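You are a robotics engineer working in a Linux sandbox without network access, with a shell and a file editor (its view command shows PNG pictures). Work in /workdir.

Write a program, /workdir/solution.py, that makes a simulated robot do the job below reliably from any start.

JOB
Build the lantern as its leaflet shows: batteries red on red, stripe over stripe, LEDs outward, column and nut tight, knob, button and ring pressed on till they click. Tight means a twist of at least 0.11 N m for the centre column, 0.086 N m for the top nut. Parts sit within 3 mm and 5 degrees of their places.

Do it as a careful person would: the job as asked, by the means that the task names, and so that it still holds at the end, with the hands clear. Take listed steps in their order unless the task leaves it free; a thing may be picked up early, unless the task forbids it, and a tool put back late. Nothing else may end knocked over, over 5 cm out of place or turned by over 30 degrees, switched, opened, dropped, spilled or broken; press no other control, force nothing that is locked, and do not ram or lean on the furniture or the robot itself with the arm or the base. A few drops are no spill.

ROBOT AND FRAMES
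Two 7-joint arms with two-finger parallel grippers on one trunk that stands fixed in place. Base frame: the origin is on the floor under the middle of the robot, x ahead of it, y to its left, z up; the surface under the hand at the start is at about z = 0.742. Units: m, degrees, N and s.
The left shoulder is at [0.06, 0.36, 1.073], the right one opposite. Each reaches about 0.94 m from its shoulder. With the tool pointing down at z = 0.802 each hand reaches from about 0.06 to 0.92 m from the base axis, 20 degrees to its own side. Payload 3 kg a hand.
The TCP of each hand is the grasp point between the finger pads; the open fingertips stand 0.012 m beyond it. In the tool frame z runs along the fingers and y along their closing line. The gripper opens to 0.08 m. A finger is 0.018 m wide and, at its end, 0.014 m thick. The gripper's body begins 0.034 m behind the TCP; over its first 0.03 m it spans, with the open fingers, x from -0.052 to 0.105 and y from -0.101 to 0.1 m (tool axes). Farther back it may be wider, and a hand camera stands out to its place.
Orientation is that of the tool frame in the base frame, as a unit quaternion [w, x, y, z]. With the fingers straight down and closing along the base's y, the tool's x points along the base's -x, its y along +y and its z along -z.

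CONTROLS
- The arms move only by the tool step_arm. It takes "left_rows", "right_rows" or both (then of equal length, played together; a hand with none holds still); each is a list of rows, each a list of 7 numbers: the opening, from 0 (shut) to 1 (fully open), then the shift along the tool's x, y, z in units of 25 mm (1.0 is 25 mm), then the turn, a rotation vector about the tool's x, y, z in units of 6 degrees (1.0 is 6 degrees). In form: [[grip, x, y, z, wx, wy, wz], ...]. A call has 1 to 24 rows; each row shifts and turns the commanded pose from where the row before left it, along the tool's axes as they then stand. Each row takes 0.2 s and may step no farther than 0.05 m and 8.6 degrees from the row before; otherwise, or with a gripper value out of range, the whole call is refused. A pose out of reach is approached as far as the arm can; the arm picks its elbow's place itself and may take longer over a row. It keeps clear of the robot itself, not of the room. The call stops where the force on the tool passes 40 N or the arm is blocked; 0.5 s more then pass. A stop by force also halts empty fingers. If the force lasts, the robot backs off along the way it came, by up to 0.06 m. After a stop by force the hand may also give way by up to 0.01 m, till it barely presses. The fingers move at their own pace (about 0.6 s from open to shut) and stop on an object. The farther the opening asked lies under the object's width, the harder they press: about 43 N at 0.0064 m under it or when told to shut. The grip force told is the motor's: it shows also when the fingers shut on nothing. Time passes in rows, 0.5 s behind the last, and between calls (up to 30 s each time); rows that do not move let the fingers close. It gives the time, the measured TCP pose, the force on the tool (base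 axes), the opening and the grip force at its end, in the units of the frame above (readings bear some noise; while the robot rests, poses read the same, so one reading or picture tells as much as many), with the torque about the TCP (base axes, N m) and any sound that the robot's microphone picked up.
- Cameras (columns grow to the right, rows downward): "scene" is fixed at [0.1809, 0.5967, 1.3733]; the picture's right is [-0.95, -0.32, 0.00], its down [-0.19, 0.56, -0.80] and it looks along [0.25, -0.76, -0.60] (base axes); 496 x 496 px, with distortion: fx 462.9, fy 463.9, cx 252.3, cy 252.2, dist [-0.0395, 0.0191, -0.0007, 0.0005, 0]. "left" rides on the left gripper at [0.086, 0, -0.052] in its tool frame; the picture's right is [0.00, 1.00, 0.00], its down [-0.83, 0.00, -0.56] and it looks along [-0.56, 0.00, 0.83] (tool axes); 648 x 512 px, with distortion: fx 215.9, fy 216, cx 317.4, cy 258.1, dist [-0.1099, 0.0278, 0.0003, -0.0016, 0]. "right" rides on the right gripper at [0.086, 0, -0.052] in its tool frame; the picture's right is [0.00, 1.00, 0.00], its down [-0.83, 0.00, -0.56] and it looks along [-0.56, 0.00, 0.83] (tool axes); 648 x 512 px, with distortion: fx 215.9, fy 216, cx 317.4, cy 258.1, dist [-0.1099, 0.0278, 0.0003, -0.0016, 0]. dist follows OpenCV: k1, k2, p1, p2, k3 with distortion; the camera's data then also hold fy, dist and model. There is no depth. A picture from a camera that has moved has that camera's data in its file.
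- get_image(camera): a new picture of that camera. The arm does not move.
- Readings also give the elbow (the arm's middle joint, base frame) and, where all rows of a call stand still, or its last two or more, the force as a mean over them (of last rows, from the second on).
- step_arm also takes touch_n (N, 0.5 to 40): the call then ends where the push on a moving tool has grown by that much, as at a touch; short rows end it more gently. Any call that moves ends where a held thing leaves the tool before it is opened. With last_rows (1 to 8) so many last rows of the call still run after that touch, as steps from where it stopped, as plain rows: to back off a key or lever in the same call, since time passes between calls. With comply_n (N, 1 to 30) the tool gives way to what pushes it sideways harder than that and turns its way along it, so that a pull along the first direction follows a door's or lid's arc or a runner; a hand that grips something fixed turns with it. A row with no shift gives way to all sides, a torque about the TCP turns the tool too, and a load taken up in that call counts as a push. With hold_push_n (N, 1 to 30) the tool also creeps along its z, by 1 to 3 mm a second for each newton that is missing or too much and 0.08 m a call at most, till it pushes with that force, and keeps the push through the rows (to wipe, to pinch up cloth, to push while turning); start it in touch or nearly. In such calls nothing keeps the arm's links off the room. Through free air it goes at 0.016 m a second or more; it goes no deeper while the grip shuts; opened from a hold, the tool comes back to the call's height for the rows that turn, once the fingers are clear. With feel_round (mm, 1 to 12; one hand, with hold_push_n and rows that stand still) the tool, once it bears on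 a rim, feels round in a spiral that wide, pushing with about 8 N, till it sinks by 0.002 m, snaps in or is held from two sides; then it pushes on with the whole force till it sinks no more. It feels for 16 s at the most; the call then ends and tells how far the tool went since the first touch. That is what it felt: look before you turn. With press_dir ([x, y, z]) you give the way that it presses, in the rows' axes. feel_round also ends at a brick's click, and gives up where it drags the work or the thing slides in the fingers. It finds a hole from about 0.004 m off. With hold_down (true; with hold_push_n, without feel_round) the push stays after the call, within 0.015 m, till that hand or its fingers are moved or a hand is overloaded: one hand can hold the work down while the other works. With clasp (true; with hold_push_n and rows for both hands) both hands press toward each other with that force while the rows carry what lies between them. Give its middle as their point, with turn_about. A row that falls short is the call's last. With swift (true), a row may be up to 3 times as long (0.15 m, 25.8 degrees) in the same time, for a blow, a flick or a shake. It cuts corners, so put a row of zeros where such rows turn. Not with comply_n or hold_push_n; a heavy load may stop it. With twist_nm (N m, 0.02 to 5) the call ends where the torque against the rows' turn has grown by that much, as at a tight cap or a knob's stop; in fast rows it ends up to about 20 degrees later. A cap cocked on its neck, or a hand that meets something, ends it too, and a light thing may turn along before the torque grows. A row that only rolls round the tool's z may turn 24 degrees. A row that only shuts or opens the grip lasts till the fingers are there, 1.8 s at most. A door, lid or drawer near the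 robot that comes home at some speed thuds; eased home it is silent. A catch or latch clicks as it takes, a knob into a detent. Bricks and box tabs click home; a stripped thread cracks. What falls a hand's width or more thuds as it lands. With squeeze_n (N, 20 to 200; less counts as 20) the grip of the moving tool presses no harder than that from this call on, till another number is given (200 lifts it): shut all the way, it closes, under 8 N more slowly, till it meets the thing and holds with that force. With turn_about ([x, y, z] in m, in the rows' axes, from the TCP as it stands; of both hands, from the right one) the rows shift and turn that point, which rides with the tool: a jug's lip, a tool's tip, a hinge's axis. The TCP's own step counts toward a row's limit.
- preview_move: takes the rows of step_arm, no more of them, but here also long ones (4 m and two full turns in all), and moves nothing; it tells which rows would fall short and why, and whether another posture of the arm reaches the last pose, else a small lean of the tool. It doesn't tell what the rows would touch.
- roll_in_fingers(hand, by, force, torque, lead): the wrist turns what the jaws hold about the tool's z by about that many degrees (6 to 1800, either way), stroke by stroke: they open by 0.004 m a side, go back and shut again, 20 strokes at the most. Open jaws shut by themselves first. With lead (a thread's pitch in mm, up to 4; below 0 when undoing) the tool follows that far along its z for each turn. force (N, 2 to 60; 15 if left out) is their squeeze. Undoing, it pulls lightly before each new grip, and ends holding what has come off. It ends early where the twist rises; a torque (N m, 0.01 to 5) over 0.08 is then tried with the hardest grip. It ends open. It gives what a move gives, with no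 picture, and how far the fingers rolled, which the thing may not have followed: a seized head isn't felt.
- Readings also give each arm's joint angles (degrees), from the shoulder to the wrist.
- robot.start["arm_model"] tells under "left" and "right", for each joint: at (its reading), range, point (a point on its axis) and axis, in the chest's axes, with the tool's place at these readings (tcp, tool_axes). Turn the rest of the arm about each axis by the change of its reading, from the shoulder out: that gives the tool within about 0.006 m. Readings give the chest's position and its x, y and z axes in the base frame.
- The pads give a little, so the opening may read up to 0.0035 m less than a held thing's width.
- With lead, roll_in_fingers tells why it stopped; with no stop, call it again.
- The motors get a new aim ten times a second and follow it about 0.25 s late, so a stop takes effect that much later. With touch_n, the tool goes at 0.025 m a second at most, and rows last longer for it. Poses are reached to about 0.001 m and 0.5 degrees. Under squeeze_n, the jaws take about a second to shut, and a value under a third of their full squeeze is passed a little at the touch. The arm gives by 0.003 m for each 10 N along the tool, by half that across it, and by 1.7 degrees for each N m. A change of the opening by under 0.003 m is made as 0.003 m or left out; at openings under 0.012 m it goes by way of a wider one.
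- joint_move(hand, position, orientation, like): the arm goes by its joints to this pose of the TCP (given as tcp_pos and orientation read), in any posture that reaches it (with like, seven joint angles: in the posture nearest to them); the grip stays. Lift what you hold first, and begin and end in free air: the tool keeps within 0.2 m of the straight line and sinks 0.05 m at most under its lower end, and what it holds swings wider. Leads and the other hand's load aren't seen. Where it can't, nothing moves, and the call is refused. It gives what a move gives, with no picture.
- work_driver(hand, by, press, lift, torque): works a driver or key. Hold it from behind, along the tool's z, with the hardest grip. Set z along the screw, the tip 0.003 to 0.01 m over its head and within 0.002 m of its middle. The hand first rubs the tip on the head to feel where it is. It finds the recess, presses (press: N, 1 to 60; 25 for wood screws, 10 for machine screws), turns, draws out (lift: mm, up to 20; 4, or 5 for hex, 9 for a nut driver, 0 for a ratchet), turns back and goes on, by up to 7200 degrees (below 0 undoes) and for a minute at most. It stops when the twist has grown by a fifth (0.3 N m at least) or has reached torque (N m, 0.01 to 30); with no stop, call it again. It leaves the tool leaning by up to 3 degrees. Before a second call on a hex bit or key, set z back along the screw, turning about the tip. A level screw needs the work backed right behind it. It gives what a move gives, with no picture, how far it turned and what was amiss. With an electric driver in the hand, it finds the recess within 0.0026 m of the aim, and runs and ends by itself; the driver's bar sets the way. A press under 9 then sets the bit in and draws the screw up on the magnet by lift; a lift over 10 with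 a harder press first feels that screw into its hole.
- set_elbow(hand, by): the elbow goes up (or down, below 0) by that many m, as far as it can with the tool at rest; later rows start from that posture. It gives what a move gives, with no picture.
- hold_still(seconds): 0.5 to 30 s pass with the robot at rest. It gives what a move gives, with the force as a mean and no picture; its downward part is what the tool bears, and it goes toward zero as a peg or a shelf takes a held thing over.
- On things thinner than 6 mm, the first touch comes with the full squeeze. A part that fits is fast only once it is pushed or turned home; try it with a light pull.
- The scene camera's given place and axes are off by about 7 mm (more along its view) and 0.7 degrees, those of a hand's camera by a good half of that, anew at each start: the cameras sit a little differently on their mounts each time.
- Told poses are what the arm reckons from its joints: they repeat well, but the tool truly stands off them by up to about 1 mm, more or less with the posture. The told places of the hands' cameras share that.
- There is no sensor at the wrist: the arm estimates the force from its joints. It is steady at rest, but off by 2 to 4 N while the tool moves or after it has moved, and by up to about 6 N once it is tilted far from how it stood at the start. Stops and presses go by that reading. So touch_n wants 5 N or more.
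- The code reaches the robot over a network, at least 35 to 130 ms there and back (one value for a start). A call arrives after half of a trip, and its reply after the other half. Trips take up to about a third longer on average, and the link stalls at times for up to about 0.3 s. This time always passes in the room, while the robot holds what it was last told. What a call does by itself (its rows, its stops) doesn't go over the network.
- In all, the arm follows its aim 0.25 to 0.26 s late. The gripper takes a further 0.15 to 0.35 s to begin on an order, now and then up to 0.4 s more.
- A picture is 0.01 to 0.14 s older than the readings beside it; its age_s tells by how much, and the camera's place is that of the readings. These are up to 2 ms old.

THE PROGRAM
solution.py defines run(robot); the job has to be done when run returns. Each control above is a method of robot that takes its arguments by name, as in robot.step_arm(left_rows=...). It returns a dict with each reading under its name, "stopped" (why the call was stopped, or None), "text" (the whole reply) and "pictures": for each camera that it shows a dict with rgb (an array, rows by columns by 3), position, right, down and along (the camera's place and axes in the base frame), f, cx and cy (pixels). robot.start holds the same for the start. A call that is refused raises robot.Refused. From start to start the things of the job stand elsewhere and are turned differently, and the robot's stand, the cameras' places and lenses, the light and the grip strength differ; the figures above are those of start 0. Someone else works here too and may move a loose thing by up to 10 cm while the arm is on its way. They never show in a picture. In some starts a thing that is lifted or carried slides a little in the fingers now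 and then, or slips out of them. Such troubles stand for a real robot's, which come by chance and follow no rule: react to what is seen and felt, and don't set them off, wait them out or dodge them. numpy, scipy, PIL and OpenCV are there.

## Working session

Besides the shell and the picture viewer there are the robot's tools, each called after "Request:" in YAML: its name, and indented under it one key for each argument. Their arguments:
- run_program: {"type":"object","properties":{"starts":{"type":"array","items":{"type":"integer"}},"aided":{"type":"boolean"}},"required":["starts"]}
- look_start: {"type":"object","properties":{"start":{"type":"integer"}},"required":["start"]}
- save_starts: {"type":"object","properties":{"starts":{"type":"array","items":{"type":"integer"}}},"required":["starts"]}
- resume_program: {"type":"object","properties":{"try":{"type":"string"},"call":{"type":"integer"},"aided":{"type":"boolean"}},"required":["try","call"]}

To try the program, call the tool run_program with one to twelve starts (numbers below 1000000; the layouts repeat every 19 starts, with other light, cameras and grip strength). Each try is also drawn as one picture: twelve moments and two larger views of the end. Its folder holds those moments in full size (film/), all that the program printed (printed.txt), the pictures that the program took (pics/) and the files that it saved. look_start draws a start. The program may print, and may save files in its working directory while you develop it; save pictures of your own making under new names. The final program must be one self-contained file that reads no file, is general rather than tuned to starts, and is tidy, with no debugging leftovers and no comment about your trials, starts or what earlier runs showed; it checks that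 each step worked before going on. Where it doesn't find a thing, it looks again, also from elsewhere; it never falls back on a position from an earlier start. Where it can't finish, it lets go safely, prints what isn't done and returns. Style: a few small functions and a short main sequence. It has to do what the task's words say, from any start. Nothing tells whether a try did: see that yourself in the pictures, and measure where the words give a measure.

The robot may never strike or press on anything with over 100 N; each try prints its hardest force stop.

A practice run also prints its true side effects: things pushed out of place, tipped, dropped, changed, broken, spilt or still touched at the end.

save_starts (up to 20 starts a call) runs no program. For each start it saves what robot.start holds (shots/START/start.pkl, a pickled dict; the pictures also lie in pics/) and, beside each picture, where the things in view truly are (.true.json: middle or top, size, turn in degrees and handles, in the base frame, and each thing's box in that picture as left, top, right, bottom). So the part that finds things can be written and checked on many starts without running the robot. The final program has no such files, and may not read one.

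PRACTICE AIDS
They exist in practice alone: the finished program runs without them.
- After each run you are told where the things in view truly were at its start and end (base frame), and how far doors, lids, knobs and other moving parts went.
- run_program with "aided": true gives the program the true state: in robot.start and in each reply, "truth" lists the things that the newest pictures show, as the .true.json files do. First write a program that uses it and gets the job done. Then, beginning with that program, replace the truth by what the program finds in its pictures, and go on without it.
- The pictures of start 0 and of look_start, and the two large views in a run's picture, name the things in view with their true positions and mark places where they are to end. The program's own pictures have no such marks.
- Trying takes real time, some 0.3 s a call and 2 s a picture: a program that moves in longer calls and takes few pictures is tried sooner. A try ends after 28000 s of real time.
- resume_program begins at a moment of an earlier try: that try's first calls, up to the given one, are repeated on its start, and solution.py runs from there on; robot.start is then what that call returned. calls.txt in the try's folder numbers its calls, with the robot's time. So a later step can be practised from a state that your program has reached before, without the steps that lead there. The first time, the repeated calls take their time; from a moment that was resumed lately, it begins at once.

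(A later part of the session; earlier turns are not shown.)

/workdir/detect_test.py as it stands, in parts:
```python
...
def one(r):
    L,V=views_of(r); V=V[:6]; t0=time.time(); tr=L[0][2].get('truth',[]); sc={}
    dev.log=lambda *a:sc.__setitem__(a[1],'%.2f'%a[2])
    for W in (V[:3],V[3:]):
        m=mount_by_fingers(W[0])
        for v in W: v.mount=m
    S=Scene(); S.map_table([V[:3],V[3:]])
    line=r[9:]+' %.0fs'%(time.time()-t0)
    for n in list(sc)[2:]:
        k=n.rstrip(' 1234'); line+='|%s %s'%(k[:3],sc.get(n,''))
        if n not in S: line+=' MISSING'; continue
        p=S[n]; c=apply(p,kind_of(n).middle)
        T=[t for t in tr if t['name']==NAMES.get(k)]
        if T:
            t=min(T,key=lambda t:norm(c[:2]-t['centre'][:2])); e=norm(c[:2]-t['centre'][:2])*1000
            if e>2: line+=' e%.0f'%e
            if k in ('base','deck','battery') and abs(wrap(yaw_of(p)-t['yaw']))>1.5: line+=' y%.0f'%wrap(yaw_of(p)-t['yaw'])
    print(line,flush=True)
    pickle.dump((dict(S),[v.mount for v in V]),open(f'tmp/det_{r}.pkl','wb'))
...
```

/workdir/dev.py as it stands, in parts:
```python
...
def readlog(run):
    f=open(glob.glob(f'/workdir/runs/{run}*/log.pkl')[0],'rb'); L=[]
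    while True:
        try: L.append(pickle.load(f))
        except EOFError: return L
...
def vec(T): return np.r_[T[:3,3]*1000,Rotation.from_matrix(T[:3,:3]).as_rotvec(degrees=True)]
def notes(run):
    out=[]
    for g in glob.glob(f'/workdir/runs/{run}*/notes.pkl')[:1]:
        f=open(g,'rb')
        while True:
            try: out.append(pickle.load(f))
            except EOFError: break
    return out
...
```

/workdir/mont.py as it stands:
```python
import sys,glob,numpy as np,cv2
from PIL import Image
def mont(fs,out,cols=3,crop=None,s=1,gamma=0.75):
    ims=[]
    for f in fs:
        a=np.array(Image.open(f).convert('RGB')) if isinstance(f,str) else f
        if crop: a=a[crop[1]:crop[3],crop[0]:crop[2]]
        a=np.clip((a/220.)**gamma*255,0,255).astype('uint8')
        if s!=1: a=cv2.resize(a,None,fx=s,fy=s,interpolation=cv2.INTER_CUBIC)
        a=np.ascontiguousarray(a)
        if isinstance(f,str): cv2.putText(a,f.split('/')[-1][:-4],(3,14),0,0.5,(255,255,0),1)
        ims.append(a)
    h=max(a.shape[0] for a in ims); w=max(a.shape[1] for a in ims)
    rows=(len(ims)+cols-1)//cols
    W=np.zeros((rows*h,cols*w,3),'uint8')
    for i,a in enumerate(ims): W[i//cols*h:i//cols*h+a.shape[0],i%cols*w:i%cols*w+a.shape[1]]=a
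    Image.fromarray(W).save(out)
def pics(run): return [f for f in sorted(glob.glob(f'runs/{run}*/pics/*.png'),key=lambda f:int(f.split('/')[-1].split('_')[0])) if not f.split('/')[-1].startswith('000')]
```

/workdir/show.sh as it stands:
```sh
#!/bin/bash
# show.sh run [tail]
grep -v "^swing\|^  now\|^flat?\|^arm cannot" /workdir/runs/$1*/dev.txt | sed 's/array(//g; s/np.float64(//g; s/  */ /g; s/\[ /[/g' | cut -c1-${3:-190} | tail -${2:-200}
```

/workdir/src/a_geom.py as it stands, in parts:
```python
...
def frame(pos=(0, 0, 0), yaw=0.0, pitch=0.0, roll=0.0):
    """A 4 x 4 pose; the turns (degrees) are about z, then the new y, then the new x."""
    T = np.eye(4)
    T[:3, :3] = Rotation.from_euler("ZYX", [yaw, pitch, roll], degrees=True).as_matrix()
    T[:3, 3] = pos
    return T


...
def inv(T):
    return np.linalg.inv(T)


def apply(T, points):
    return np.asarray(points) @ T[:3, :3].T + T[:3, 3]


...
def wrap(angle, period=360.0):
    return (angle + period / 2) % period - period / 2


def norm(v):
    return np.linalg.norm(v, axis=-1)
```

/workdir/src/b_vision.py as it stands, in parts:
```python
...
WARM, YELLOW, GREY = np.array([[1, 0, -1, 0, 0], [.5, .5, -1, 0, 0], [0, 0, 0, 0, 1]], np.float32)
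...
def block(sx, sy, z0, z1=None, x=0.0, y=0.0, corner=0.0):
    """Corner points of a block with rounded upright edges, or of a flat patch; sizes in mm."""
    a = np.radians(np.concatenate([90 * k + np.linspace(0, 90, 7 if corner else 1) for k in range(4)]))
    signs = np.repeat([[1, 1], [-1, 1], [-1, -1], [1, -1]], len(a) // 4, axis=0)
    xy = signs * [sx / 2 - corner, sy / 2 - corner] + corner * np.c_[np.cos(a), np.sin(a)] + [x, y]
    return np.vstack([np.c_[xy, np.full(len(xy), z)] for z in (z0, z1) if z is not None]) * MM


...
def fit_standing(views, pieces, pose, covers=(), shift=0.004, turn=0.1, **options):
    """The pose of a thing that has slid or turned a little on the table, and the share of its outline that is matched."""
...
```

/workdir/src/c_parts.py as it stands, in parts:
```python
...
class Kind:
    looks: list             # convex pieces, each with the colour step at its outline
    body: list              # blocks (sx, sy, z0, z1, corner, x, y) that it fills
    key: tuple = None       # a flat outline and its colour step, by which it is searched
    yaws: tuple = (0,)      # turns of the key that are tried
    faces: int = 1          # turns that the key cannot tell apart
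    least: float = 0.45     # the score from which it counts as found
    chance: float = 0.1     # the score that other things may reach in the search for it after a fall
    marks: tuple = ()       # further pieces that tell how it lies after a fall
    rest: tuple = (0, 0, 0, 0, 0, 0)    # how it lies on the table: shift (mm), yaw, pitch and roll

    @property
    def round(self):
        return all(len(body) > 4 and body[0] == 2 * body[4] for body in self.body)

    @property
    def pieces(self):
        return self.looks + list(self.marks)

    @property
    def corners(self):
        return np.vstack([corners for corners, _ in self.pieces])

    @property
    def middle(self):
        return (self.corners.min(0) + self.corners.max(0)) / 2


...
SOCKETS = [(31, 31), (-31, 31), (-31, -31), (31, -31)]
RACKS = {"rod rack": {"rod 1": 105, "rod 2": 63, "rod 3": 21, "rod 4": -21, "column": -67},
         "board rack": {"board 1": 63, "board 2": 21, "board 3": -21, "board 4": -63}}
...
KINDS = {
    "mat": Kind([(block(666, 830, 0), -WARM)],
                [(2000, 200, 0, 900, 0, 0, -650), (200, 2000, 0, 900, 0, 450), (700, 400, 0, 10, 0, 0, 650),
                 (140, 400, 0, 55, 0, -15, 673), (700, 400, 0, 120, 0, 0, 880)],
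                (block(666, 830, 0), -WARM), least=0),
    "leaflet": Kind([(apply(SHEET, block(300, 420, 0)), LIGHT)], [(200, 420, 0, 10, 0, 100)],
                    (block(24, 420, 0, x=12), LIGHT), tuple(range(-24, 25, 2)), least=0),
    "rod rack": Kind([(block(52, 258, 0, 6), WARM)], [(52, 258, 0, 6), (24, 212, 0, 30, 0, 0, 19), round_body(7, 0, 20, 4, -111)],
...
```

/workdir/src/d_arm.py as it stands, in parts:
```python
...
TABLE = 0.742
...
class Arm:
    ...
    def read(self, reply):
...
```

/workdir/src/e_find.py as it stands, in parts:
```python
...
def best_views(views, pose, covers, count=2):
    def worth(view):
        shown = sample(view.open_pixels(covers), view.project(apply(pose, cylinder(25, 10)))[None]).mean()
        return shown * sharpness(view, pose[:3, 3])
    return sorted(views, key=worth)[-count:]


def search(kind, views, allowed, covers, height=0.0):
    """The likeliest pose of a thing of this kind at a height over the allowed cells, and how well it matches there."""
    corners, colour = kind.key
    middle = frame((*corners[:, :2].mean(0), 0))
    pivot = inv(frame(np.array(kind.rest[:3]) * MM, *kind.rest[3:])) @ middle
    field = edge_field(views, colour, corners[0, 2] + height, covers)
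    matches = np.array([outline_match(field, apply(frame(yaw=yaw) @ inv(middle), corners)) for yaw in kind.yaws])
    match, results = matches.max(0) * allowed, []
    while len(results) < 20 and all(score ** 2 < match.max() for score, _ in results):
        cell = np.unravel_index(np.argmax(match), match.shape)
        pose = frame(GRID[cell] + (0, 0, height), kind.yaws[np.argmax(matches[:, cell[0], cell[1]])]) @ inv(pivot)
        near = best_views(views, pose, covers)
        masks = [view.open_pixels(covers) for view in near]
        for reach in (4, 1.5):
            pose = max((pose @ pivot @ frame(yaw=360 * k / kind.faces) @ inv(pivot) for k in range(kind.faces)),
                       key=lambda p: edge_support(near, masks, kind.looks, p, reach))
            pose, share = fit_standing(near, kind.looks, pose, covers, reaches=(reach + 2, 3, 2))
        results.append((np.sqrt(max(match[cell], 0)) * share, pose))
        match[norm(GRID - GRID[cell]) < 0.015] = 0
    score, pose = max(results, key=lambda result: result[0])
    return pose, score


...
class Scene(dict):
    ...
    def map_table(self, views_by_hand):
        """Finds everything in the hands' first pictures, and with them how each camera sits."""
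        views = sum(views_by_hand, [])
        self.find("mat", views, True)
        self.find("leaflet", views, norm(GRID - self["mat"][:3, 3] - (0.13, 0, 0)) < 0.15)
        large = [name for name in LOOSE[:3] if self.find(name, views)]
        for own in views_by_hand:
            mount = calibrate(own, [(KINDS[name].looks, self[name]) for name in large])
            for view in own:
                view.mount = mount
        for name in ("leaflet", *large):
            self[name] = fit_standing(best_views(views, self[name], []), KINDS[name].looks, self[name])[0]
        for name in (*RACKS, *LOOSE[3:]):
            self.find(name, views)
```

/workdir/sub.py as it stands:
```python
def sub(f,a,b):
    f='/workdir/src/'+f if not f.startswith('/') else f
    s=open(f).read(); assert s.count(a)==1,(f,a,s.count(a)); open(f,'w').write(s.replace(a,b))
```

```bash
cd /workdir && python3 - <<'E'
from sub import sub
sub('c_parts.py','''    chance: float = 0.1 ''','''    tries: int = 20         # how many of the key's best matches are looked at
    chance: float = 0.1 ''')
sub('c_parts.py','''(block(666, 830, 0), -WARM), least=0)''','''(block(666, 830, 0), -WARM), least=0, tries=1)''')
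sub('c_parts.py','''tuple(range(-24, 25, 2)), least=0)''','''tuple(range(-24, 25, 2)), least=0, tries=2)''')
sub('e_find.py','len(results) < 20','len(results) < kind.tries')
t=open('detect_test.py').read()
t=t.replace("    print(line,flush=True)","    line+=' '+' '.join(str(vec(inv(S['mat'])@S[n])[[0,1,5]].round().astype(int)) for n in ('leaflet',*RACKS) if n in S)+' L'+sc['leaflet']\n    print(line,flush=True)")
open('detect_test.py','w').write(t)
E
timeout 570 python3 detect_test.py 041_ 040_start6 037_ 038_start59 038_start62 038_start64| sed 's/|bat.*|glo/|glo/' | cut -c1-170
```

```text
50 11s|dec 0.79|hoo 0.98|bas 0.86|rod 0.88|boa 0.87|glo 0.77 [107  39   1] [ -20 -238    0] [-46 282   0] L0.40
49 14s|dec 0.48|hoo 0.57|bas 0.88|rod 0.86|boa 0.83|glo 0.82 [ 86  52 -10] [ -21 -236    0] [-45 284   0] L0.37
51 11s|dec 0.87|hoo 0.68|bas 0.89|rod 0.89|boa 0.89|glo 0.65 [97 88 -5] [ -21 -231    0] [-44 289   0] L0.39
52 10s|dec 0.82|hoo 0.84|bas 0.67|rod 0.90|boa 0.94|glo 0.71 [85 -9  3] [ -22 -235    0] [-50 286   0] L0.34
53 13s|dec 0.52|hoo 0.75|bas 0.59|rod 0.85|boa 0.89|glo 0.83 [ 66 -50   1] [ -18 -230    0] [-42 289   0] L0.30
54 11s|dec 0.89|hoo 0.89|bas 0.71|rod 0.81|boa 0.90|glo 0.29 [113 -78   0] [ -18 -233    0] [-46 284   0] L0.55
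56 12s|dec 0.63 e2|hoo 0.72|bas 0.82|rod 0.86|boa 0.80|glo 0.78 [ 47 -69  -1] [ -17 -231    0] [-46 287   0] L0.41
55 12s|dec 0.61|hoo 0.69|bas 0.57|rod 0.87|boa 0.93|glo 0.72 [90 86  0] [ -20 -241    0] [-44 277   0] L0.36
57 12s|dec 0.63|hoo 0.98|bas 0.85|rod 0.93|boa 0.93|glo 0.42 [ 29 108  -1] [ -23 -235    0] [-45 286  -1] L0.37
58 12s|dec 0.81|hoo 0.62|bas 0.63|rod 0.81|boa 0.90|glo 0.84 [107 -63   2] [ -15 -229    0] [-43 290   0] L0.50
59 12s|dec 0.65|hoo 0.67|bas 0.91|rod 0.87|boa 0.90|glo 0.65 [95 -3 -6] [ -20 -235    0] [-45 284   0] L0.27
62 13s|dec 0.73|hoo 0.95|bas 0.72|rod 0.87|boa 0.92|glo 0.83 [ 77 -73  -4] [ -19 -231    0] [-42 287   0] L0.37
64 11s|dec 0.83|hoo 0.99|bas 0.93|rod 0.92|boa 0.93|glo 0.42 [111  60   2] [ -18 -236    0] [-47 284   0] L0.41
60 11s|dec 0.77|hoo 0.60|bas 0.86|rod 0.89|boa 0.86|glo 0.83 [ 58 -78  10] [ -20 -233    0] [-44 286   0] L0.47
61 12s|dec 0.76|hoo 0.85|bas 0.70|rod 0.89|boa 0.94|glo 0.48 [76 45  5] [ -19 -239    0] [-49 281   0] L0.42
63 12s|dec 0.73|hoo 0.84|bas 0.58|rod 0.87|boa 0.86|glo 0.77 [123 -33   0] [ -18 -235    0] [-43 286   0] L0.25
66 12s|dec 0.75|hoo 0.70|bas 0.86|rod 0.84|boa 0.86|glo 0.78 [106  20  -1] [ -17 -235    0] [-48 285   1] L0.53
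65 15s|dec 0.63|hoo 0.48|bas 0.65|rod 0.91|boa 0.86|glo 0.60 [98 -7 -3] [ -18 -230    0] [-45 289   0] L0.34
67 11s|dec 0.81|hoo 0.53|bas 0.75|rod 0.91|boa 0.93|glo 0.77 [73 31  0] [ -21 -235    0] [-45 285   0] L0.44
68 14s|dec 0.51|hoo 0.89|bas 0.58|rod 0.86|boa 0.86|glo 0.68 [ 90  55 -10] [ -17 -230    0] [-40 287   0] L0.49
69 12s|dec 0.74|hoo 0.95|bas 0.85|rod 0.88|boa 0.87|glo 0.74 [110  42   1] [ -18 -235    0] [-44 287   0] L0.55
66 14s|dec 0.72|hoo 0.64|bas 0.85|rod 0.86|boa 0.86|glo 0.83 [107  19  -1] [ -17 -236    0] [-47 285   1] L0.43
70 12s|dec 0.93|hoo 0.91|bas 0.89|rod 0.89|boa 0.88|glo 0.62 [93 89 -6] [ -21 -231    0] [-48 288   0] L0.43
71 15s|dec 0.58|hoo 0.86|bas 0.55|rod 0.89|boa 0.94|glo 0.63 [ 88 -12   2] [ -21 -237    0] [-43 284   0] L0.45
72 12s|dec 0.62|hoo 0.71|bas 0.69|rod 0.83|boa 0.88|glo 0.81 [ 61 -44   2] [ -20 -224    0] [-48 294   0] L0.36
73 13s|dec 0.89|hoo 0.86|bas 0.55|rod 0.90|boa 0.88|glo 0.26 [111 -77   0] [ -20 -232    0] [-47 286   0] L0.52
74 11s|dec 0.74|hoo 0.88|bas 0.85|rod 0.92|boa 0.92|glo 0.79 [91 97  1] [ -20 -232    0] [-44 289   0] L0.40
75 13s|dec 0.63|hoo 0.56|bas 0.66|rod 0.87|boa 0.80|glo 0.84 [ 48 -75   0] [ -20 -234    0] [-44 285   0] L0.35
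76 12s|dec 0.65|hoo 0.98|bas 0.88|rod 0.93|boa 0.92|glo 0.45 [ 26 110  -1] [ -20 -236    0] [-46 285   0] L0.39
77 14s|dec 0.55|hoo 0.54|bas 0.64|rod 0.81|boa 0.92|glo 0.83 [100 -66   2] [ -25 -229   -1] [-46 290  -1] L0.49
78 14s|dec 0.58|hoo 0.62|bas 0.66|rod 0.87|boa 0.88|glo 0.62 [95 -2 -6] [ -20 -234    0] [-42 285  -1] L0.31
```

```bash
cd /workdir && python3 - <<'E'
from sub import sub
sub('e_find.py','''        for name in ("leaflet", *large):
            self[name] = fit_standing(best_views(views, self[name], []), KINDS[name].looks, self[name])[0]
''','''        for name in ("mat", "leaflet", *large):
            near = best_views(views, self[name], []) if name in large else views
            self[name] = fit_standing(near, KINDS[name].looks, self[name])[0]
''')
E
python3 detect_test.py 041_start72 041_start77 041_start71 037_start55 040_start68 037_start53 | sed 's/|bat.*|glo/|glo/' | cut -c1-170
./show.sh 041_start72 900 170 | sed -n '/== state hood/,/== state nut/p' | grep -v "^roll\|^tighten\|^floor"; echo; for r in 75 78 77 66; do echo "--- $r"; ./show.sh 041_start$r 900 200 | awk '/^lower/{n=$2; c[n]++; s[n]=s[n] " " $0} END{}  /^lower|^table/{print}' | sed 's/\] \[.*//; s/ True high//' | grep -v "\[0. 0.\] -\?[012]\.[0-9] " | cut -c1-44 | tr '\n' ';'; echo; done
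```

```text
55 13s|dec 0.61|hoo 0.69|bas 0.57|rod 0.87|boa 0.93|glo 0.72 [91 93  1] [ -21 -234    0] [-46 285   0] L0.36
53 14s|dec 0.52|hoo 0.75|bas 0.59|rod 0.85|boa 0.89|glo 0.83 [ 64 -52   1] [ -20 -233    0] [-46 285   0] L0.30
71 14s|dec 0.58|hoo 0.86|bas 0.55|rod 0.89|boa 0.94|glo 0.63 [87 -8  2] [ -21 -235    0] [-46 286   0] L0.45
68 14s|dec 0.51|hoo 0.89|bas 0.58|rod 0.86|boa 0.86|glo 0.68 [ 87  51 -10] [ -21 -234    0] [-45 283   0] L0.49
72 12s|dec 0.62|hoo 0.71|bas 0.69|rod 0.83|boa 0.88|glo 0.81 [ 65 -52   1] [ -20 -234    0] [-45 285   0] L0.36
77 14s|dec 0.55|hoo 0.54|bas 0.64|rod 0.81|boa 0.92|glo 0.83 [103 -70   2] [ -21 -234    0] [-46 285   0] L0.49
== state hood call 480 t 1147 cpu 25
plan nut 1.39 False
see nut [0.07 -0.85] 0.83
gripped nut right 28.6 [661.7 -330. 758.1 0.72 -180. -0. ] [1.6 39. 1.1 113.4 -1.5 27.6 3.4] 1159.2
LOST nut [661.4 -329.9 808.1 0.72 -180. -0. ] 0.0 1161.1
lost: the nut slipped out of the fingers
look for nut [0.66 -0.33] 3 0.46 [684.72 -344.48 759.47 -169.29 -13.96 -50.78] [687.71 -343.99 754.87] 147
plan nut -0.85 False
shift nut -1.0 None
push nut ('right', [677.42, -375.76, 759.73, -133.87, 108.76, -34.98]), [-19.66, 118.38, 0. ]))
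pushed [-17.12 105.66 2.27] [1.5 1.4 1.6] True
pushed [-19.82 118.16 3.47] [1.2 -0.2 3.9] False
lost: the nut has to be found again
look for nut [0.66 -0.23] 3 0.47 [669.93 -237.9 753. 160.31 81.86 -0. ] [669.93 -237.9 747.5 ] 180
plan nut -0.85 False
shift nut 3.13 ([0. , 0. , -3.68, 13.08, -22.66, 59.01]), 110.00000000000001))
gripped nut right 28.3 [670.4 -238. 757.2 -174.65 9.14 38.51] [-7. 54.8 21.1 83.7 -11.9 68.6 -157.9] 1269.7
table nut [568.72 -260. 760.25 -0. -130. -0. ] [-0.92 0.4 -0.25]
lost: the nut has to be found again
look for nut [0.56 -0.26] 3 0.45 [569.08 -259.53 756.8 0.85 -90. 0.85] [563.58 -259.63 756.8 ] 90
plan nut -0.85 False
shift nut 4.33 ([0., 0., 16., -0., -115., 0.]), 24.500000000000032))
gripped nut left 28.6 [553.4 -259.7 756.5 -1.75 155.03 0.48] [43.6 66.7 16.3 65.1 -52.3 44.3 86.7] 1340.8
table nut [476.52 120. 758.69 -0. -135. -0. ] [-0.32 1.6 3.41]
lost: the nut has to be found again
look for nut [0.48 0.12] 3 0.52 [482.43 121.21 742. 0. 0. 159.73] [482.43 121.21 747.5 ] 0
plan nut 1.38 False
gripped nut left 28.6 [482.9 121.2 757.9 -54.78 -170.98 -0. ] [18.2 28.1 8.8 137. -15. 16.1 4.9] 1402.9
lantern hood [-0.83 0.33 0. ] 0.72
lower nut [0. 0.] True high 0.2 [1.02 0.07] [0.1 -0.2 -0.5] [23.7 30.3 16.9 99.7 -10.9 51.3 13. ]
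home? nut 0.1
turn [-3.4 0.53 0. 0. 0. -1.86] 0.91
 truth [('ern base', [578, -55], -20.0, 0, 0), ('top nut', [578, -56], -32.0, 0, 159)] mine [575.41 -53.99 -19.07]
== state nut call 622 t 1689 cpu 59

--- 75
table base [419.54 4.7 767.5 0. 180. 0. ;lower battery 2 [0. 0.] 4.5 [0.29 -0.3 ;lower battery 2 [-1.2 0. ] -0.7 [-0.21 0.11;lower battery 1 [0. 0.] 8.5 [0.22 0.01;lower battery 1 [-1.2 0. ] 6.7 [-0.28 -0.19;lower battery 1 [1.2 0. ] 10.9 [-0.68 0.02;table battery 1 [559.97 0. 772. 0. 180. -0. ;lower battery 1 [0. 0.] 6.9 [-0.99 0.35;lower battery 1 [-1.2 0. ] 6.8 [-0.09 0.24;lower battery 1 [1.2 0. ] 8.4 [-0.19 0.15;lower battery 1 [0. -1.] 6.1 [-0.99 0.25;lower battery 1 [0. 1.] 6.9 [-0.69 -0.65;lower battery 1 [-1.2 -1. ] 0.6 [0.31 0.74;lower board 1 [0. 0.] 10.1 [0.02 0.48;lower board 1 [-1.2 0. ] 10.2 [-0.08 -0.11;lower board 1 [1.2 0. ] 0.4 [0.62 -0.43;lower hood [0. 0.] 6.7 [0.44 -0.39;lower hood [-1.2 0. ] 6.4 [0.97 -0.36;lower hood [1.2 0. ] 39.0 [-0.09 -0.43;table hood [520. 120. 772. 90. 155.88 -0. ;lower nut [0. 0.] 16.4 [0.29 -0.89;lower nut [-1.2 0. ] 17.1 [-0.68 0.75;lower nut [1.2 0. ] 0.8 [0.96 0.08;
--- 78
lower knob [0. 0.] 4.3 [0.62 -0.33;lower knob [-1.2 0. ] -0.7 [0.14 -0.62;lower rod 2 [0. 0.] 13.2 [0.44 0.56;lower rod 2 [-1.2 0. ] -0.5 [0.46 -0.31;lower nut [0. 0.] 14.8 [-0.18 -0.34;lower nut [-1.2 0. ] 15.2 [0.64 -0.51;lower nut [1.2 0. ] 14.8 [0.09 -0.17;table nut [720.15 339.92 758. 46.59 173.87 -;lower nut [0. 0.] 14.5 [0.36 -0.9 ;lower nut [-1.2 0. ] 15.9 [-0.12 -0.26;lower nut [1.2 0. ] 14.5 [0.33 -0.53;lower nut [0. -1.] 13.9 [0.8 -0.23;lower nut [0. 1.] 14.4 [0.02 -1.37;lower nut [-1.2 -1. ] 15.6 [0.62 -0.2 ;lower nut [-1.2 1. ] 15.9 [0.24 0.07;lower nut [1.2 -1. ] -0.1 [-0.13 -0.36;
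--- 77
lower knob [0. 0.] 7.9 [0.83 -0.17;lower knob [-1.2 0. ] 8.8 [0.21 -0.61;lower knob [1.2 0. ] 2.2 [0.55 -0.03;lower board 4 [0. 0.] 8.2 [-0.67 -0.45;lower board 4 [-1.2 0. ] 10.6 [0.25 -0.52;lower board 4 [1.2 0. ] 0.5 [0.51 0.31;lower rod 2 [0. 0.] 6.4 [0.48 -0.01;lower rod 2 [-1.2 0. ] 6.4 [-0.05 0.93;lower rod 2 [1.2 0. ] 6.2 [0.51 -0.15;table rod 2 [519.45 -120.32 827. -46.59 173.;lower ring [0. 0.] 5.7 [0.42 0.11;lower ring [-1.2 0. ] -0.2 [0.26 0.11;
--- 66
table base [522.59 38.57 767.5 46.59 173.87 ;lower battery 2 [0. 0.] 5.1 [-0.19 0.15;lower battery 2 [-1.2 0. ] -0.5 [-0.53 0.05;table knob [659.98 -40. 759.01 -0. -165. -0.;lower knob [0. 0.] 6.3 [0.83 -0.2 ;lower knob [-1.2 0. ] 0.9 [0.36 -0.81;table nut [520.27 180.16 756. -42.81 159.78 ;lower nut [0. 0.] 14.0 [0.66 -0.37;lower nut [-1.2 0. ] 14.8 [0.5 -0.82;lower nut [1.2 0. ] -0.4 [-0.18 -0.33;
```

```bash
cd /workdir && cat > chk.py <<'E'
"""worst true offsets of the built parts in the lantern's frame, over all pictures after their step"""
from dev import *
P={'battery':('battery 2',[(0,19.3,5,0),(0,-19.3,5,0)]),'lantern deck':('deck',[(0,0,10,0)]),'switch button':('button',[(0,40,46,None)]),'dimmer knob':('knob',[(0,-40,46,None)]),
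'led board':('board 4',[(-15,0,50,-90),(0,-15,50,0),(15,0,50,90),(0,15,50,180)]),'centre column':('column',[(0,0,7,None)]),'board retainer':('retainer',[(0,0,114,None)]),'clear globe':('globe',[(0,0,46,None)]),
'guard rod':('rod 4',[(x,y,46,None) for x,y in SOCKETS]),'lantern hood':('hood',[(0,0,131,None)]),'top nut':('nut',[(0,0,159,None)]),'hanging ring':('ring 2',[(0,0,174.5,None)])}
for d in sorted(glob.glob(f'runs/{sys.argv[1]}*')):
    r=d.split('/')[-1]; L=readlog(r); S={x['label']:n for k,n,x in notes(r) if k=='state'}; line=''
    for name,(label,places) in P.items():
        if label not in S: line+=f' {name}:not done'; break
        E=[]
        for n,kw,x in L[S[label]:]:
            T=x.get('truth',[]) if n=='get_image' else []; b=[t for t in T if t['name']=='lantern base']
            for t in T:
                if b and t['name']==name:
                    p=apply(inv(frame((*b[0]['centre'][:2],TABLE),b[0]['yaw'])),[*t['centre'][:2],t['foot_top_z'][0]])*1000
                    k=int(np.argmin([norm(p[:2]-q[:2]) for q in places])); q=places[k]
                    E.append((k,norm(p[:2]-q[:2]),p[2]-q[2],t['tilt'],0 if q[3] is None else wrap(t['yaw']-b[0]['yaw']-q[3])))
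        if not E: line+=f' {name}:unseen'; continue
        E=np.array(E); m=np.abs(E).max(0)
        if m[1]>2.7 or m[2]>1.6 or m[3]>2 or m[4]>3 or len(set(E[:,0]))<len(places): line+=f' {name}: seen {len(set(E[:,0]))} xy {m[1]:.1f} z {m[2]:.1f} tilt {m[3]:.0f} yaw {m[4]:.0f};'
    print(r,line or 'ok')
E
mv runs/041_start71 runs/x041_start71; python3 chk.py 041; python3 chk.py 040
```

```text
041_start66  led board: seen 4 xy 2.3 z 0.0 tilt 4 yaw 0;
041_start70  led board: seen 4 xy 2.9 z 0.0 tilt 4 yaw 1;
041_start72  led board: seen 4 xy 2.7 z 0.0 tilt 4 yaw 1;
041_start73  led board: seen 4 xy 2.5 z 0.0 tilt 4 yaw 0; hanging ring:unseen
041_start74  led board: seen 4 xy 2.9 z 0.0 tilt 4 yaw 0;
041_start75  led board: seen 4 xy 2.1 z 0.0 tilt 4 yaw 1;
041_start76  led board: seen 4 xy 2.9 z 0.0 tilt 4 yaw 0;
041_start77  led board: seen 4 xy 2.4 z 0.0 tilt 4 yaw 0;
041_start78  led board: seen 4 xy 3.1 z 0.0 tilt 4 yaw 1;
040_start60  led board: seen 4 xy 3.0 z 0.0 tilt 4 yaw 1;
040_start61  led board: seen 4 xy 2.7 z 0.0 tilt 4 yaw 0;
040_start63  led board: seen 4 xy 2.5 z 0.0 tilt 4 yaw 1; hanging ring:unseen
040_start65  led board: seen 4 xy 3.0 z 0.0 tilt 4 yaw 0; guard rod: seen 4 xy 1.5 z 0.0 tilt 180 yaw 0;
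040_start66  dimmer knob:not done
040_start67  led board: seen 4 xy 2.5 z 0.0 tilt 4 yaw 0; hanging ring:unseen
040_start68  led board: seen 4 xy 2.5 z 0.0 tilt 4 yaw 1;
040_start69  led board: seen 4 xy 3.0 z 0.0 tilt 4 yaw 1; hanging ring:unseen
040_start70  led board: seen 4 xy 2.0 z 0.0 tilt 4 yaw 0; guard rod:not done
040_start71  led board: seen 4 xy 2.1 z 0.0 tilt 4 yaw 0; guard rod:not done
```

```bash
cd /workdir && ls && wc -l src/*.py && cat mk.py && cat chk.py
```

```text
a_tmp.py
ba.py
build.sh
cam.py
chk.py
cover.py
detect_show.py
detect_test.py
dev.py
eval_small.py
fall_set.pkl
fall_set.py
fall_test.py
fallen.py
ft2.py
harness.py
iktest.py
layouts.py
lib0.py
logrobot.py
mk.py
mont.py
negsum.py
offcase.py
offplan.py
old
ortho.py
pics
rect.py
rep.py
runs
shots
show.sh
solution.py
src
start0
sub.py
t.py
tmp
tr.py
trace.py
x_1.py
x_all.py
x_b.py
x_c.py
x_d.py
x_drop.py
x_k.py
x_look.py
x_ring.py
   73 src/a_geom.py
  187 src/b_vision.py
   93 src/c_parts.py
  234 src/d_arm.py
  152 src/e_find.py
  128 src/e_gfall.py
  212 src/f_bench.py
  229 src/g_grips.py
  280 src/g_handling.py
  163 src/h_steps.py
   15 src/i_main.py
 1766 total
"""mk.py [-e exp.py] [run label]: builds the dev solution.py, from a saved state if given"""
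import sys,glob,pickle
args=sys.argv[1:]; exp=''
if args[:1]==['-e']: exp=open(args[1]).read(); args=args[2:]
src=''.join(open(f).read()+'\n' for f in sorted(glob.glob('/workdir/src/[a-y]_*.py')))
src+=open('/workdir/logrobot.py').read()+open('/workdir/harness.py').read()
if args:
    d=glob.glob(f'/workdir/runs/{args[0]}*')[0]
    f=open(d+'/notes.pkl','rb'); found=None
    while True:
        try: name,n,data=pickle.load(f)
        except EOFError: break
        if name=='state' and data['label']==args[1]: found=data
    if len(args)>2: found['n']=int(args[2])
    src+='STATE = %r\n'%pickle.dumps(found).hex()
    print('resume',d.split('/')[-1],'call',found['n'])
src+=exp
compile(src,'solution.py','exec')
open('/workdir/solution.py','w').write(src)
"""worst true offsets of the built parts in the lantern's frame, over all pictures after their step"""
from dev import *
P={'battery':('battery 2',[(0,19.3,5,0),(0,-19.3,5,0)]),'lantern deck':('deck',[(0,0,10,0)]),'switch button':('button',[(0,40,46,None)]),'dimmer knob':('knob',[(0,-40,46,None)]),
'led board':('board 4',[(-15,0,50,-90),(0,-15,50,0),(15,0,50,90),(0,15,50,180)]),'centre column':('column',[(0,0,7,None)]),'board retainer':('retainer',[(0,0,114,None)]),'clear globe':('globe',[(0,0,46,None)]),
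'guard rod':('rod 4',[(x,y,46,None) for x,y in SOCKETS]),'lantern hood':('hood',[(0,0,131,None)]),'top nut':('nut',[(0,0,159,None)]),'hanging ring':('ring 2',[(0,0,174.5,None)])}
for d in sorted(glob.glob(f'runs/{sys.argv[1]}*')):
    r=d.split('/')[-1]; L=readlog(r); S={x['label']:n for k,n,x in notes(r) if k=='state'}; line=''
    for name,(label,places) in P.items():
        if label not in S: line+=f' {name}:not done'; break
        E=[]
        for n,kw,x in L[S[label]:]:
            T=x.get('truth',[]) if n=='get_image' else []; b=[t for t in T if t['name']=='lantern base']
            for t in T:
                if b and t['name']==name:
                    p=apply(inv(frame((*b[0]['centre'][:2],TABLE),b[0]['yaw'])),[*t['centre'][:2],t['foot_top_z'][0]])*1000
                    k=int(np.argmin([norm(p[:2]-q[:2]) for q in places])); q=places[k]
                    E.append((k,norm(p[:2]-q[:2]),p[2]-q[2],t['tilt'],0 if q[3] is None else wrap(t['yaw']-b[0]['yaw']-q[3])))
        if not E: line+=f' {name}:unseen'; continue
        E=np.array(E); m=np.abs(E).max(0)
        if m[1]>2.7 or m[2]>1.6 or m[3]>2 or m[4]>3 or len(set(E[:,0]))<len(places): line+=f' {name}: seen {len(set(E[:,0]))} xy {m[1]:.1f} z {m[2]:.1f} tilt {m[3]:.0f} yaw {m[4]:.0f};'
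    print(r,line or 'ok')
```

```bash
cd /workdir && cat src/h_steps.py src/i_main.py
```

```text
# ---------------------------------------------------------------- the steps of the leaflet

COLUMN_TIP, NUT_TOP = TABLE + 0.183, TABLE + 0.1707


def seat(x, y, z, turns=(0,), about=0):
    """The poses that a part may take in the lantern's frame; sizes in mm."""
    return [frame(yaw=about) @ frame((x * MM, y * MM, z * MM), turn) for turn in turns]


def leave(bench):
    if bench.load:
        let_go(bench, bench.scene["base"] @ bench.built[bench.load.name])


def make_room(bench, name):
    """Moves the base to where both arms reach it well and there is room all round, or the ring away from it."""
    scene = bench.scene
    for _ in range(4):
        if name == "base":
            fine = norm(free_spot(bench, name, bench.arm) - scene[name][:3, 3]) < 0.05
        else:
            fine = norm((scene[name] - scene["base"])[:2, 3]) > 0.16
        try:
            if fine or not shift(bench, name) or name != "base":
                return
        except Lost as lost:
            bench.look_for(name, *lost.likely)


def put(bench, kind, places, snug=()):
    bring(bench, kind, places, snug)
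    leave(bench)


def press(bench, name, top):
    """Presses on a part with the shut fingertips, ever harder, till it clicks."""
    arm = bench.arm
    goal = pointing(raised(top, FINGERTIPS)[:3, 3], heading(arm.pose))
    arm.opening = 0
    bench.move(raised(goal, 0.03))
    arm.grip(0)
    arm.settle(raised(goal, 0.006))
    touched = arm.probe(raised(goal, -0.008), step=0.001)
    log("press", name, touched, (arm.pose - goal)[:3, 3] * 1000, arm.heard)
    for force in (15, 22, 30, 39):
        if not touched or "snap" in arm.heard:
            break
        if force <= 30:
            arm.follow([arm.pose] * 6, hold_push_n=force)
        else:
            arm.probe(raised(arm.pose, -0.016), force, 0.001)
        log("  pressed", force, arm.force, (arm.pose - goal)[:3, 3] * 1000, arm.heard)
    bench.move(raised(arm.pose, 0.04), step=0.005)
    if "snap" not in arm.heard:
        raise Trouble(f"the {name} does not click")


def press_on(bench, name, places):
    for arm in bench.arms:
        arm.heard = ""
    put(bench, name, places, ["deck"])
    press(bench, name, raised(bench.scene[name], kind_of(name).corners[:, 2].max() + 0.0012))


def run_down(bench, name):
    """Rolls a threaded part in the fingers till it meets its seat."""
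    arm = bench.arm
    for _ in range(12):
        reply = arm.read(bench.robot.roll_in_fingers(hand=arm.side, by=1800, force=15, torque=0.05, lead=1.25))
        log("roll", name, vec(arm.pose), arm.joints, reply.get("fingers rolled"), reply["stopped"])
        arm.opening = arm.width
        if reply["stopped"]:
            return
    raise Trouble(f"the {name} does not come to its seat")


def tighten(bench, name, axis, push):
    """Turns a seated part on till the twist is well over what is asked, pressing the lantern to the table."""
    arm, stops = bench.arm, 0
    for _ in range(5):
        arm.grip(0, squeeze_n=200)
        arm.follow([arm.pose] * 4, hold_push_n=push)
        start = arm.pose
        stopped = not arm.follow([start @ frame(yaw=2 * k) for k in range(1, 24)], hold_push_n=push, twist_nm=0.2)
        turned = wrap(heading(start) - heading(arm.pose))
        log("tighten", name, round(arm.width * 1000, 1), stopped, round(turned, 1), vec(arm.pose), arm.reply["stopped"])
        stops += stopped and "torque" in arm.reply["stopped"]
        if stops == 2:
            return
    raise Trouble(f"the {name} does not get tight")


def screw_on(bench, name, places):
    """Runs the column or the nut down its thread, feels whether it is home, and tightens it."""
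    bring(bench, name, places)
    arm, load, bench.load = bench.arm, bench.load, None
    axis, slid = pointing(arm.pose[:3, 3], heading(arm.pose)), load.pose[2, 3] - part_of(name).placing[0].pose[2, 3]
    if slid > 0.002:
        arm.grip(load.width + 0.008)
        arm.settle(raised(axis, -slid))
    for _ in range(4):
        run_down(bench, name)
        axis = pointing(arm.pose[:3, 3], heading(axis))
        if name == "column":
            arm.grip(0.024)
            arm.settle(axis)
            arm.probe(raised(axis, -0.03), step=0.001)
            high = arm.pose[2, 3] - PALM - COLUMN_TIP
        else:
            arm.grip(0.04)
            bench.move(raised(axis, 0.016))
            arm.grip(0.016)
            arm.probe(axis, step=0.001)
            high = arm.pose[2, 3] - FINGERTIPS - NUT_TOP
            bench.move(raised(arm.pose, 0.003))
            arm.grip(0.04)
            arm.settle(raised(axis, NUT_TOP + 0.0043 + high - axis[2, 3]))
        log("home?", name, round(high * 1000, 1))
        if high < 0.0015:
            break
        arm.settle(axis)
    else:
        raise Trouble(f"the {name} sticks on its thread")
    tighten(bench, name, axis, 14 if name == "column" else 12)
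    bench.load = load
    bench.set_lantern(frame((*arm.pose[:2, 3], TABLE), yaw_of(bench.scene["base"])))
    leave(bench)
    see_turn(bench)


def see_turn(bench):
    """Finds how the lantern stands after a screw may have turned it along."""
    arm, base = bench.arm, bench.scene["base"]
    bench.travel(pointing(raised(base, 0.24)[:3, 3], arm.chain.bearing(base)) @ frame((0.06, 0, 0)))
    view = arm.look()
    pieces = KINDS["deck"].looks[:1] + [(cylinder(7, 36, 50, y=40), RED), (block(30, 0, -8, 12, y=-50), WARM)]
    covers = [c for name in ("hood", "retainer") if name in bench.built for c in covers_of(name, bench.scene[name])]
    masks = [view.open_pixels(covers)]
    deck = max((bench.scene["deck"] @ frame(yaw=yaw) for yaw in range(-180, 180, 6)),
               key=lambda pose: edge_support([view], masks, pieces[:1], pose, 3))
    deck, share = fit_standing([view], pieces[:1], deck, covers, shift=0.001)
    deck = deck @ frame(yaw=-90 * round(yaw_of(inv(bench.scene["deck"]) @ deck) / 90))
    log("turn", vec(inv(bench.scene["deck"]) @ deck), round(share, 2))
    bench.set_lantern(deck @ inv(bench.built["deck"]))


STEPS = [
    (make_room, "base"),
    (make_room, "ring"),
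    *[(put, "battery", seat(0, y, 5), ["base"]) for y in (19.3, -19.3)],
    (put, "deck", seat(0, 0, 10), ["base"]),
    (press_on, "button", seat(0, 40, 46, ALONG)),
    (press_on, "knob", seat(0, -40, 46, ALONG)),
    *[(put, "board", seat(-15, 0, 50, about=turn), list(RACKS["board rack"])) for turn in (0, 90, 180, 270)],
    (screw_on, "column", seat(0, 0, 7, ROUND)),
    (put, "retainer", seat(0, 0, 114, ROUND), ["column"]),
    (put, "globe", seat(0, 0, 46, ROUND), ["column", "retainer"]),
    *[(put, "rod", seat(31, 31, 46, range(15, 76, 10), about=turn)) for turn in (0, 90, 180, 270)],
    (put, "hood", seat(0, 0, 131, ROUND)),
    (screw_on, "nut", seat(0, 0, 159, ROUND)),
    (press_on, "ring", seat(0, 0, 174.5, ACROSS)),
]
# ---------------------------------------------------------------- the job

def run(robot):
    bench, steps = Bench(robot), list(STEPS)
    try:
        bench.survey()
        while steps:
            step, *details = steps[0]
            step(bench, *details)
            steps.pop(0)
    except (Trouble, robot.Refused) as trouble:
        print(f"Stopped, because {trouble}. Not done:", ", ".join(step[1] for step in steps))
    for tidy in [set_down] * bool(bench.load) + [Bench.park]:
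        with contextlib.suppress(Trouble, robot.Refused):
            tidy(bench)
```

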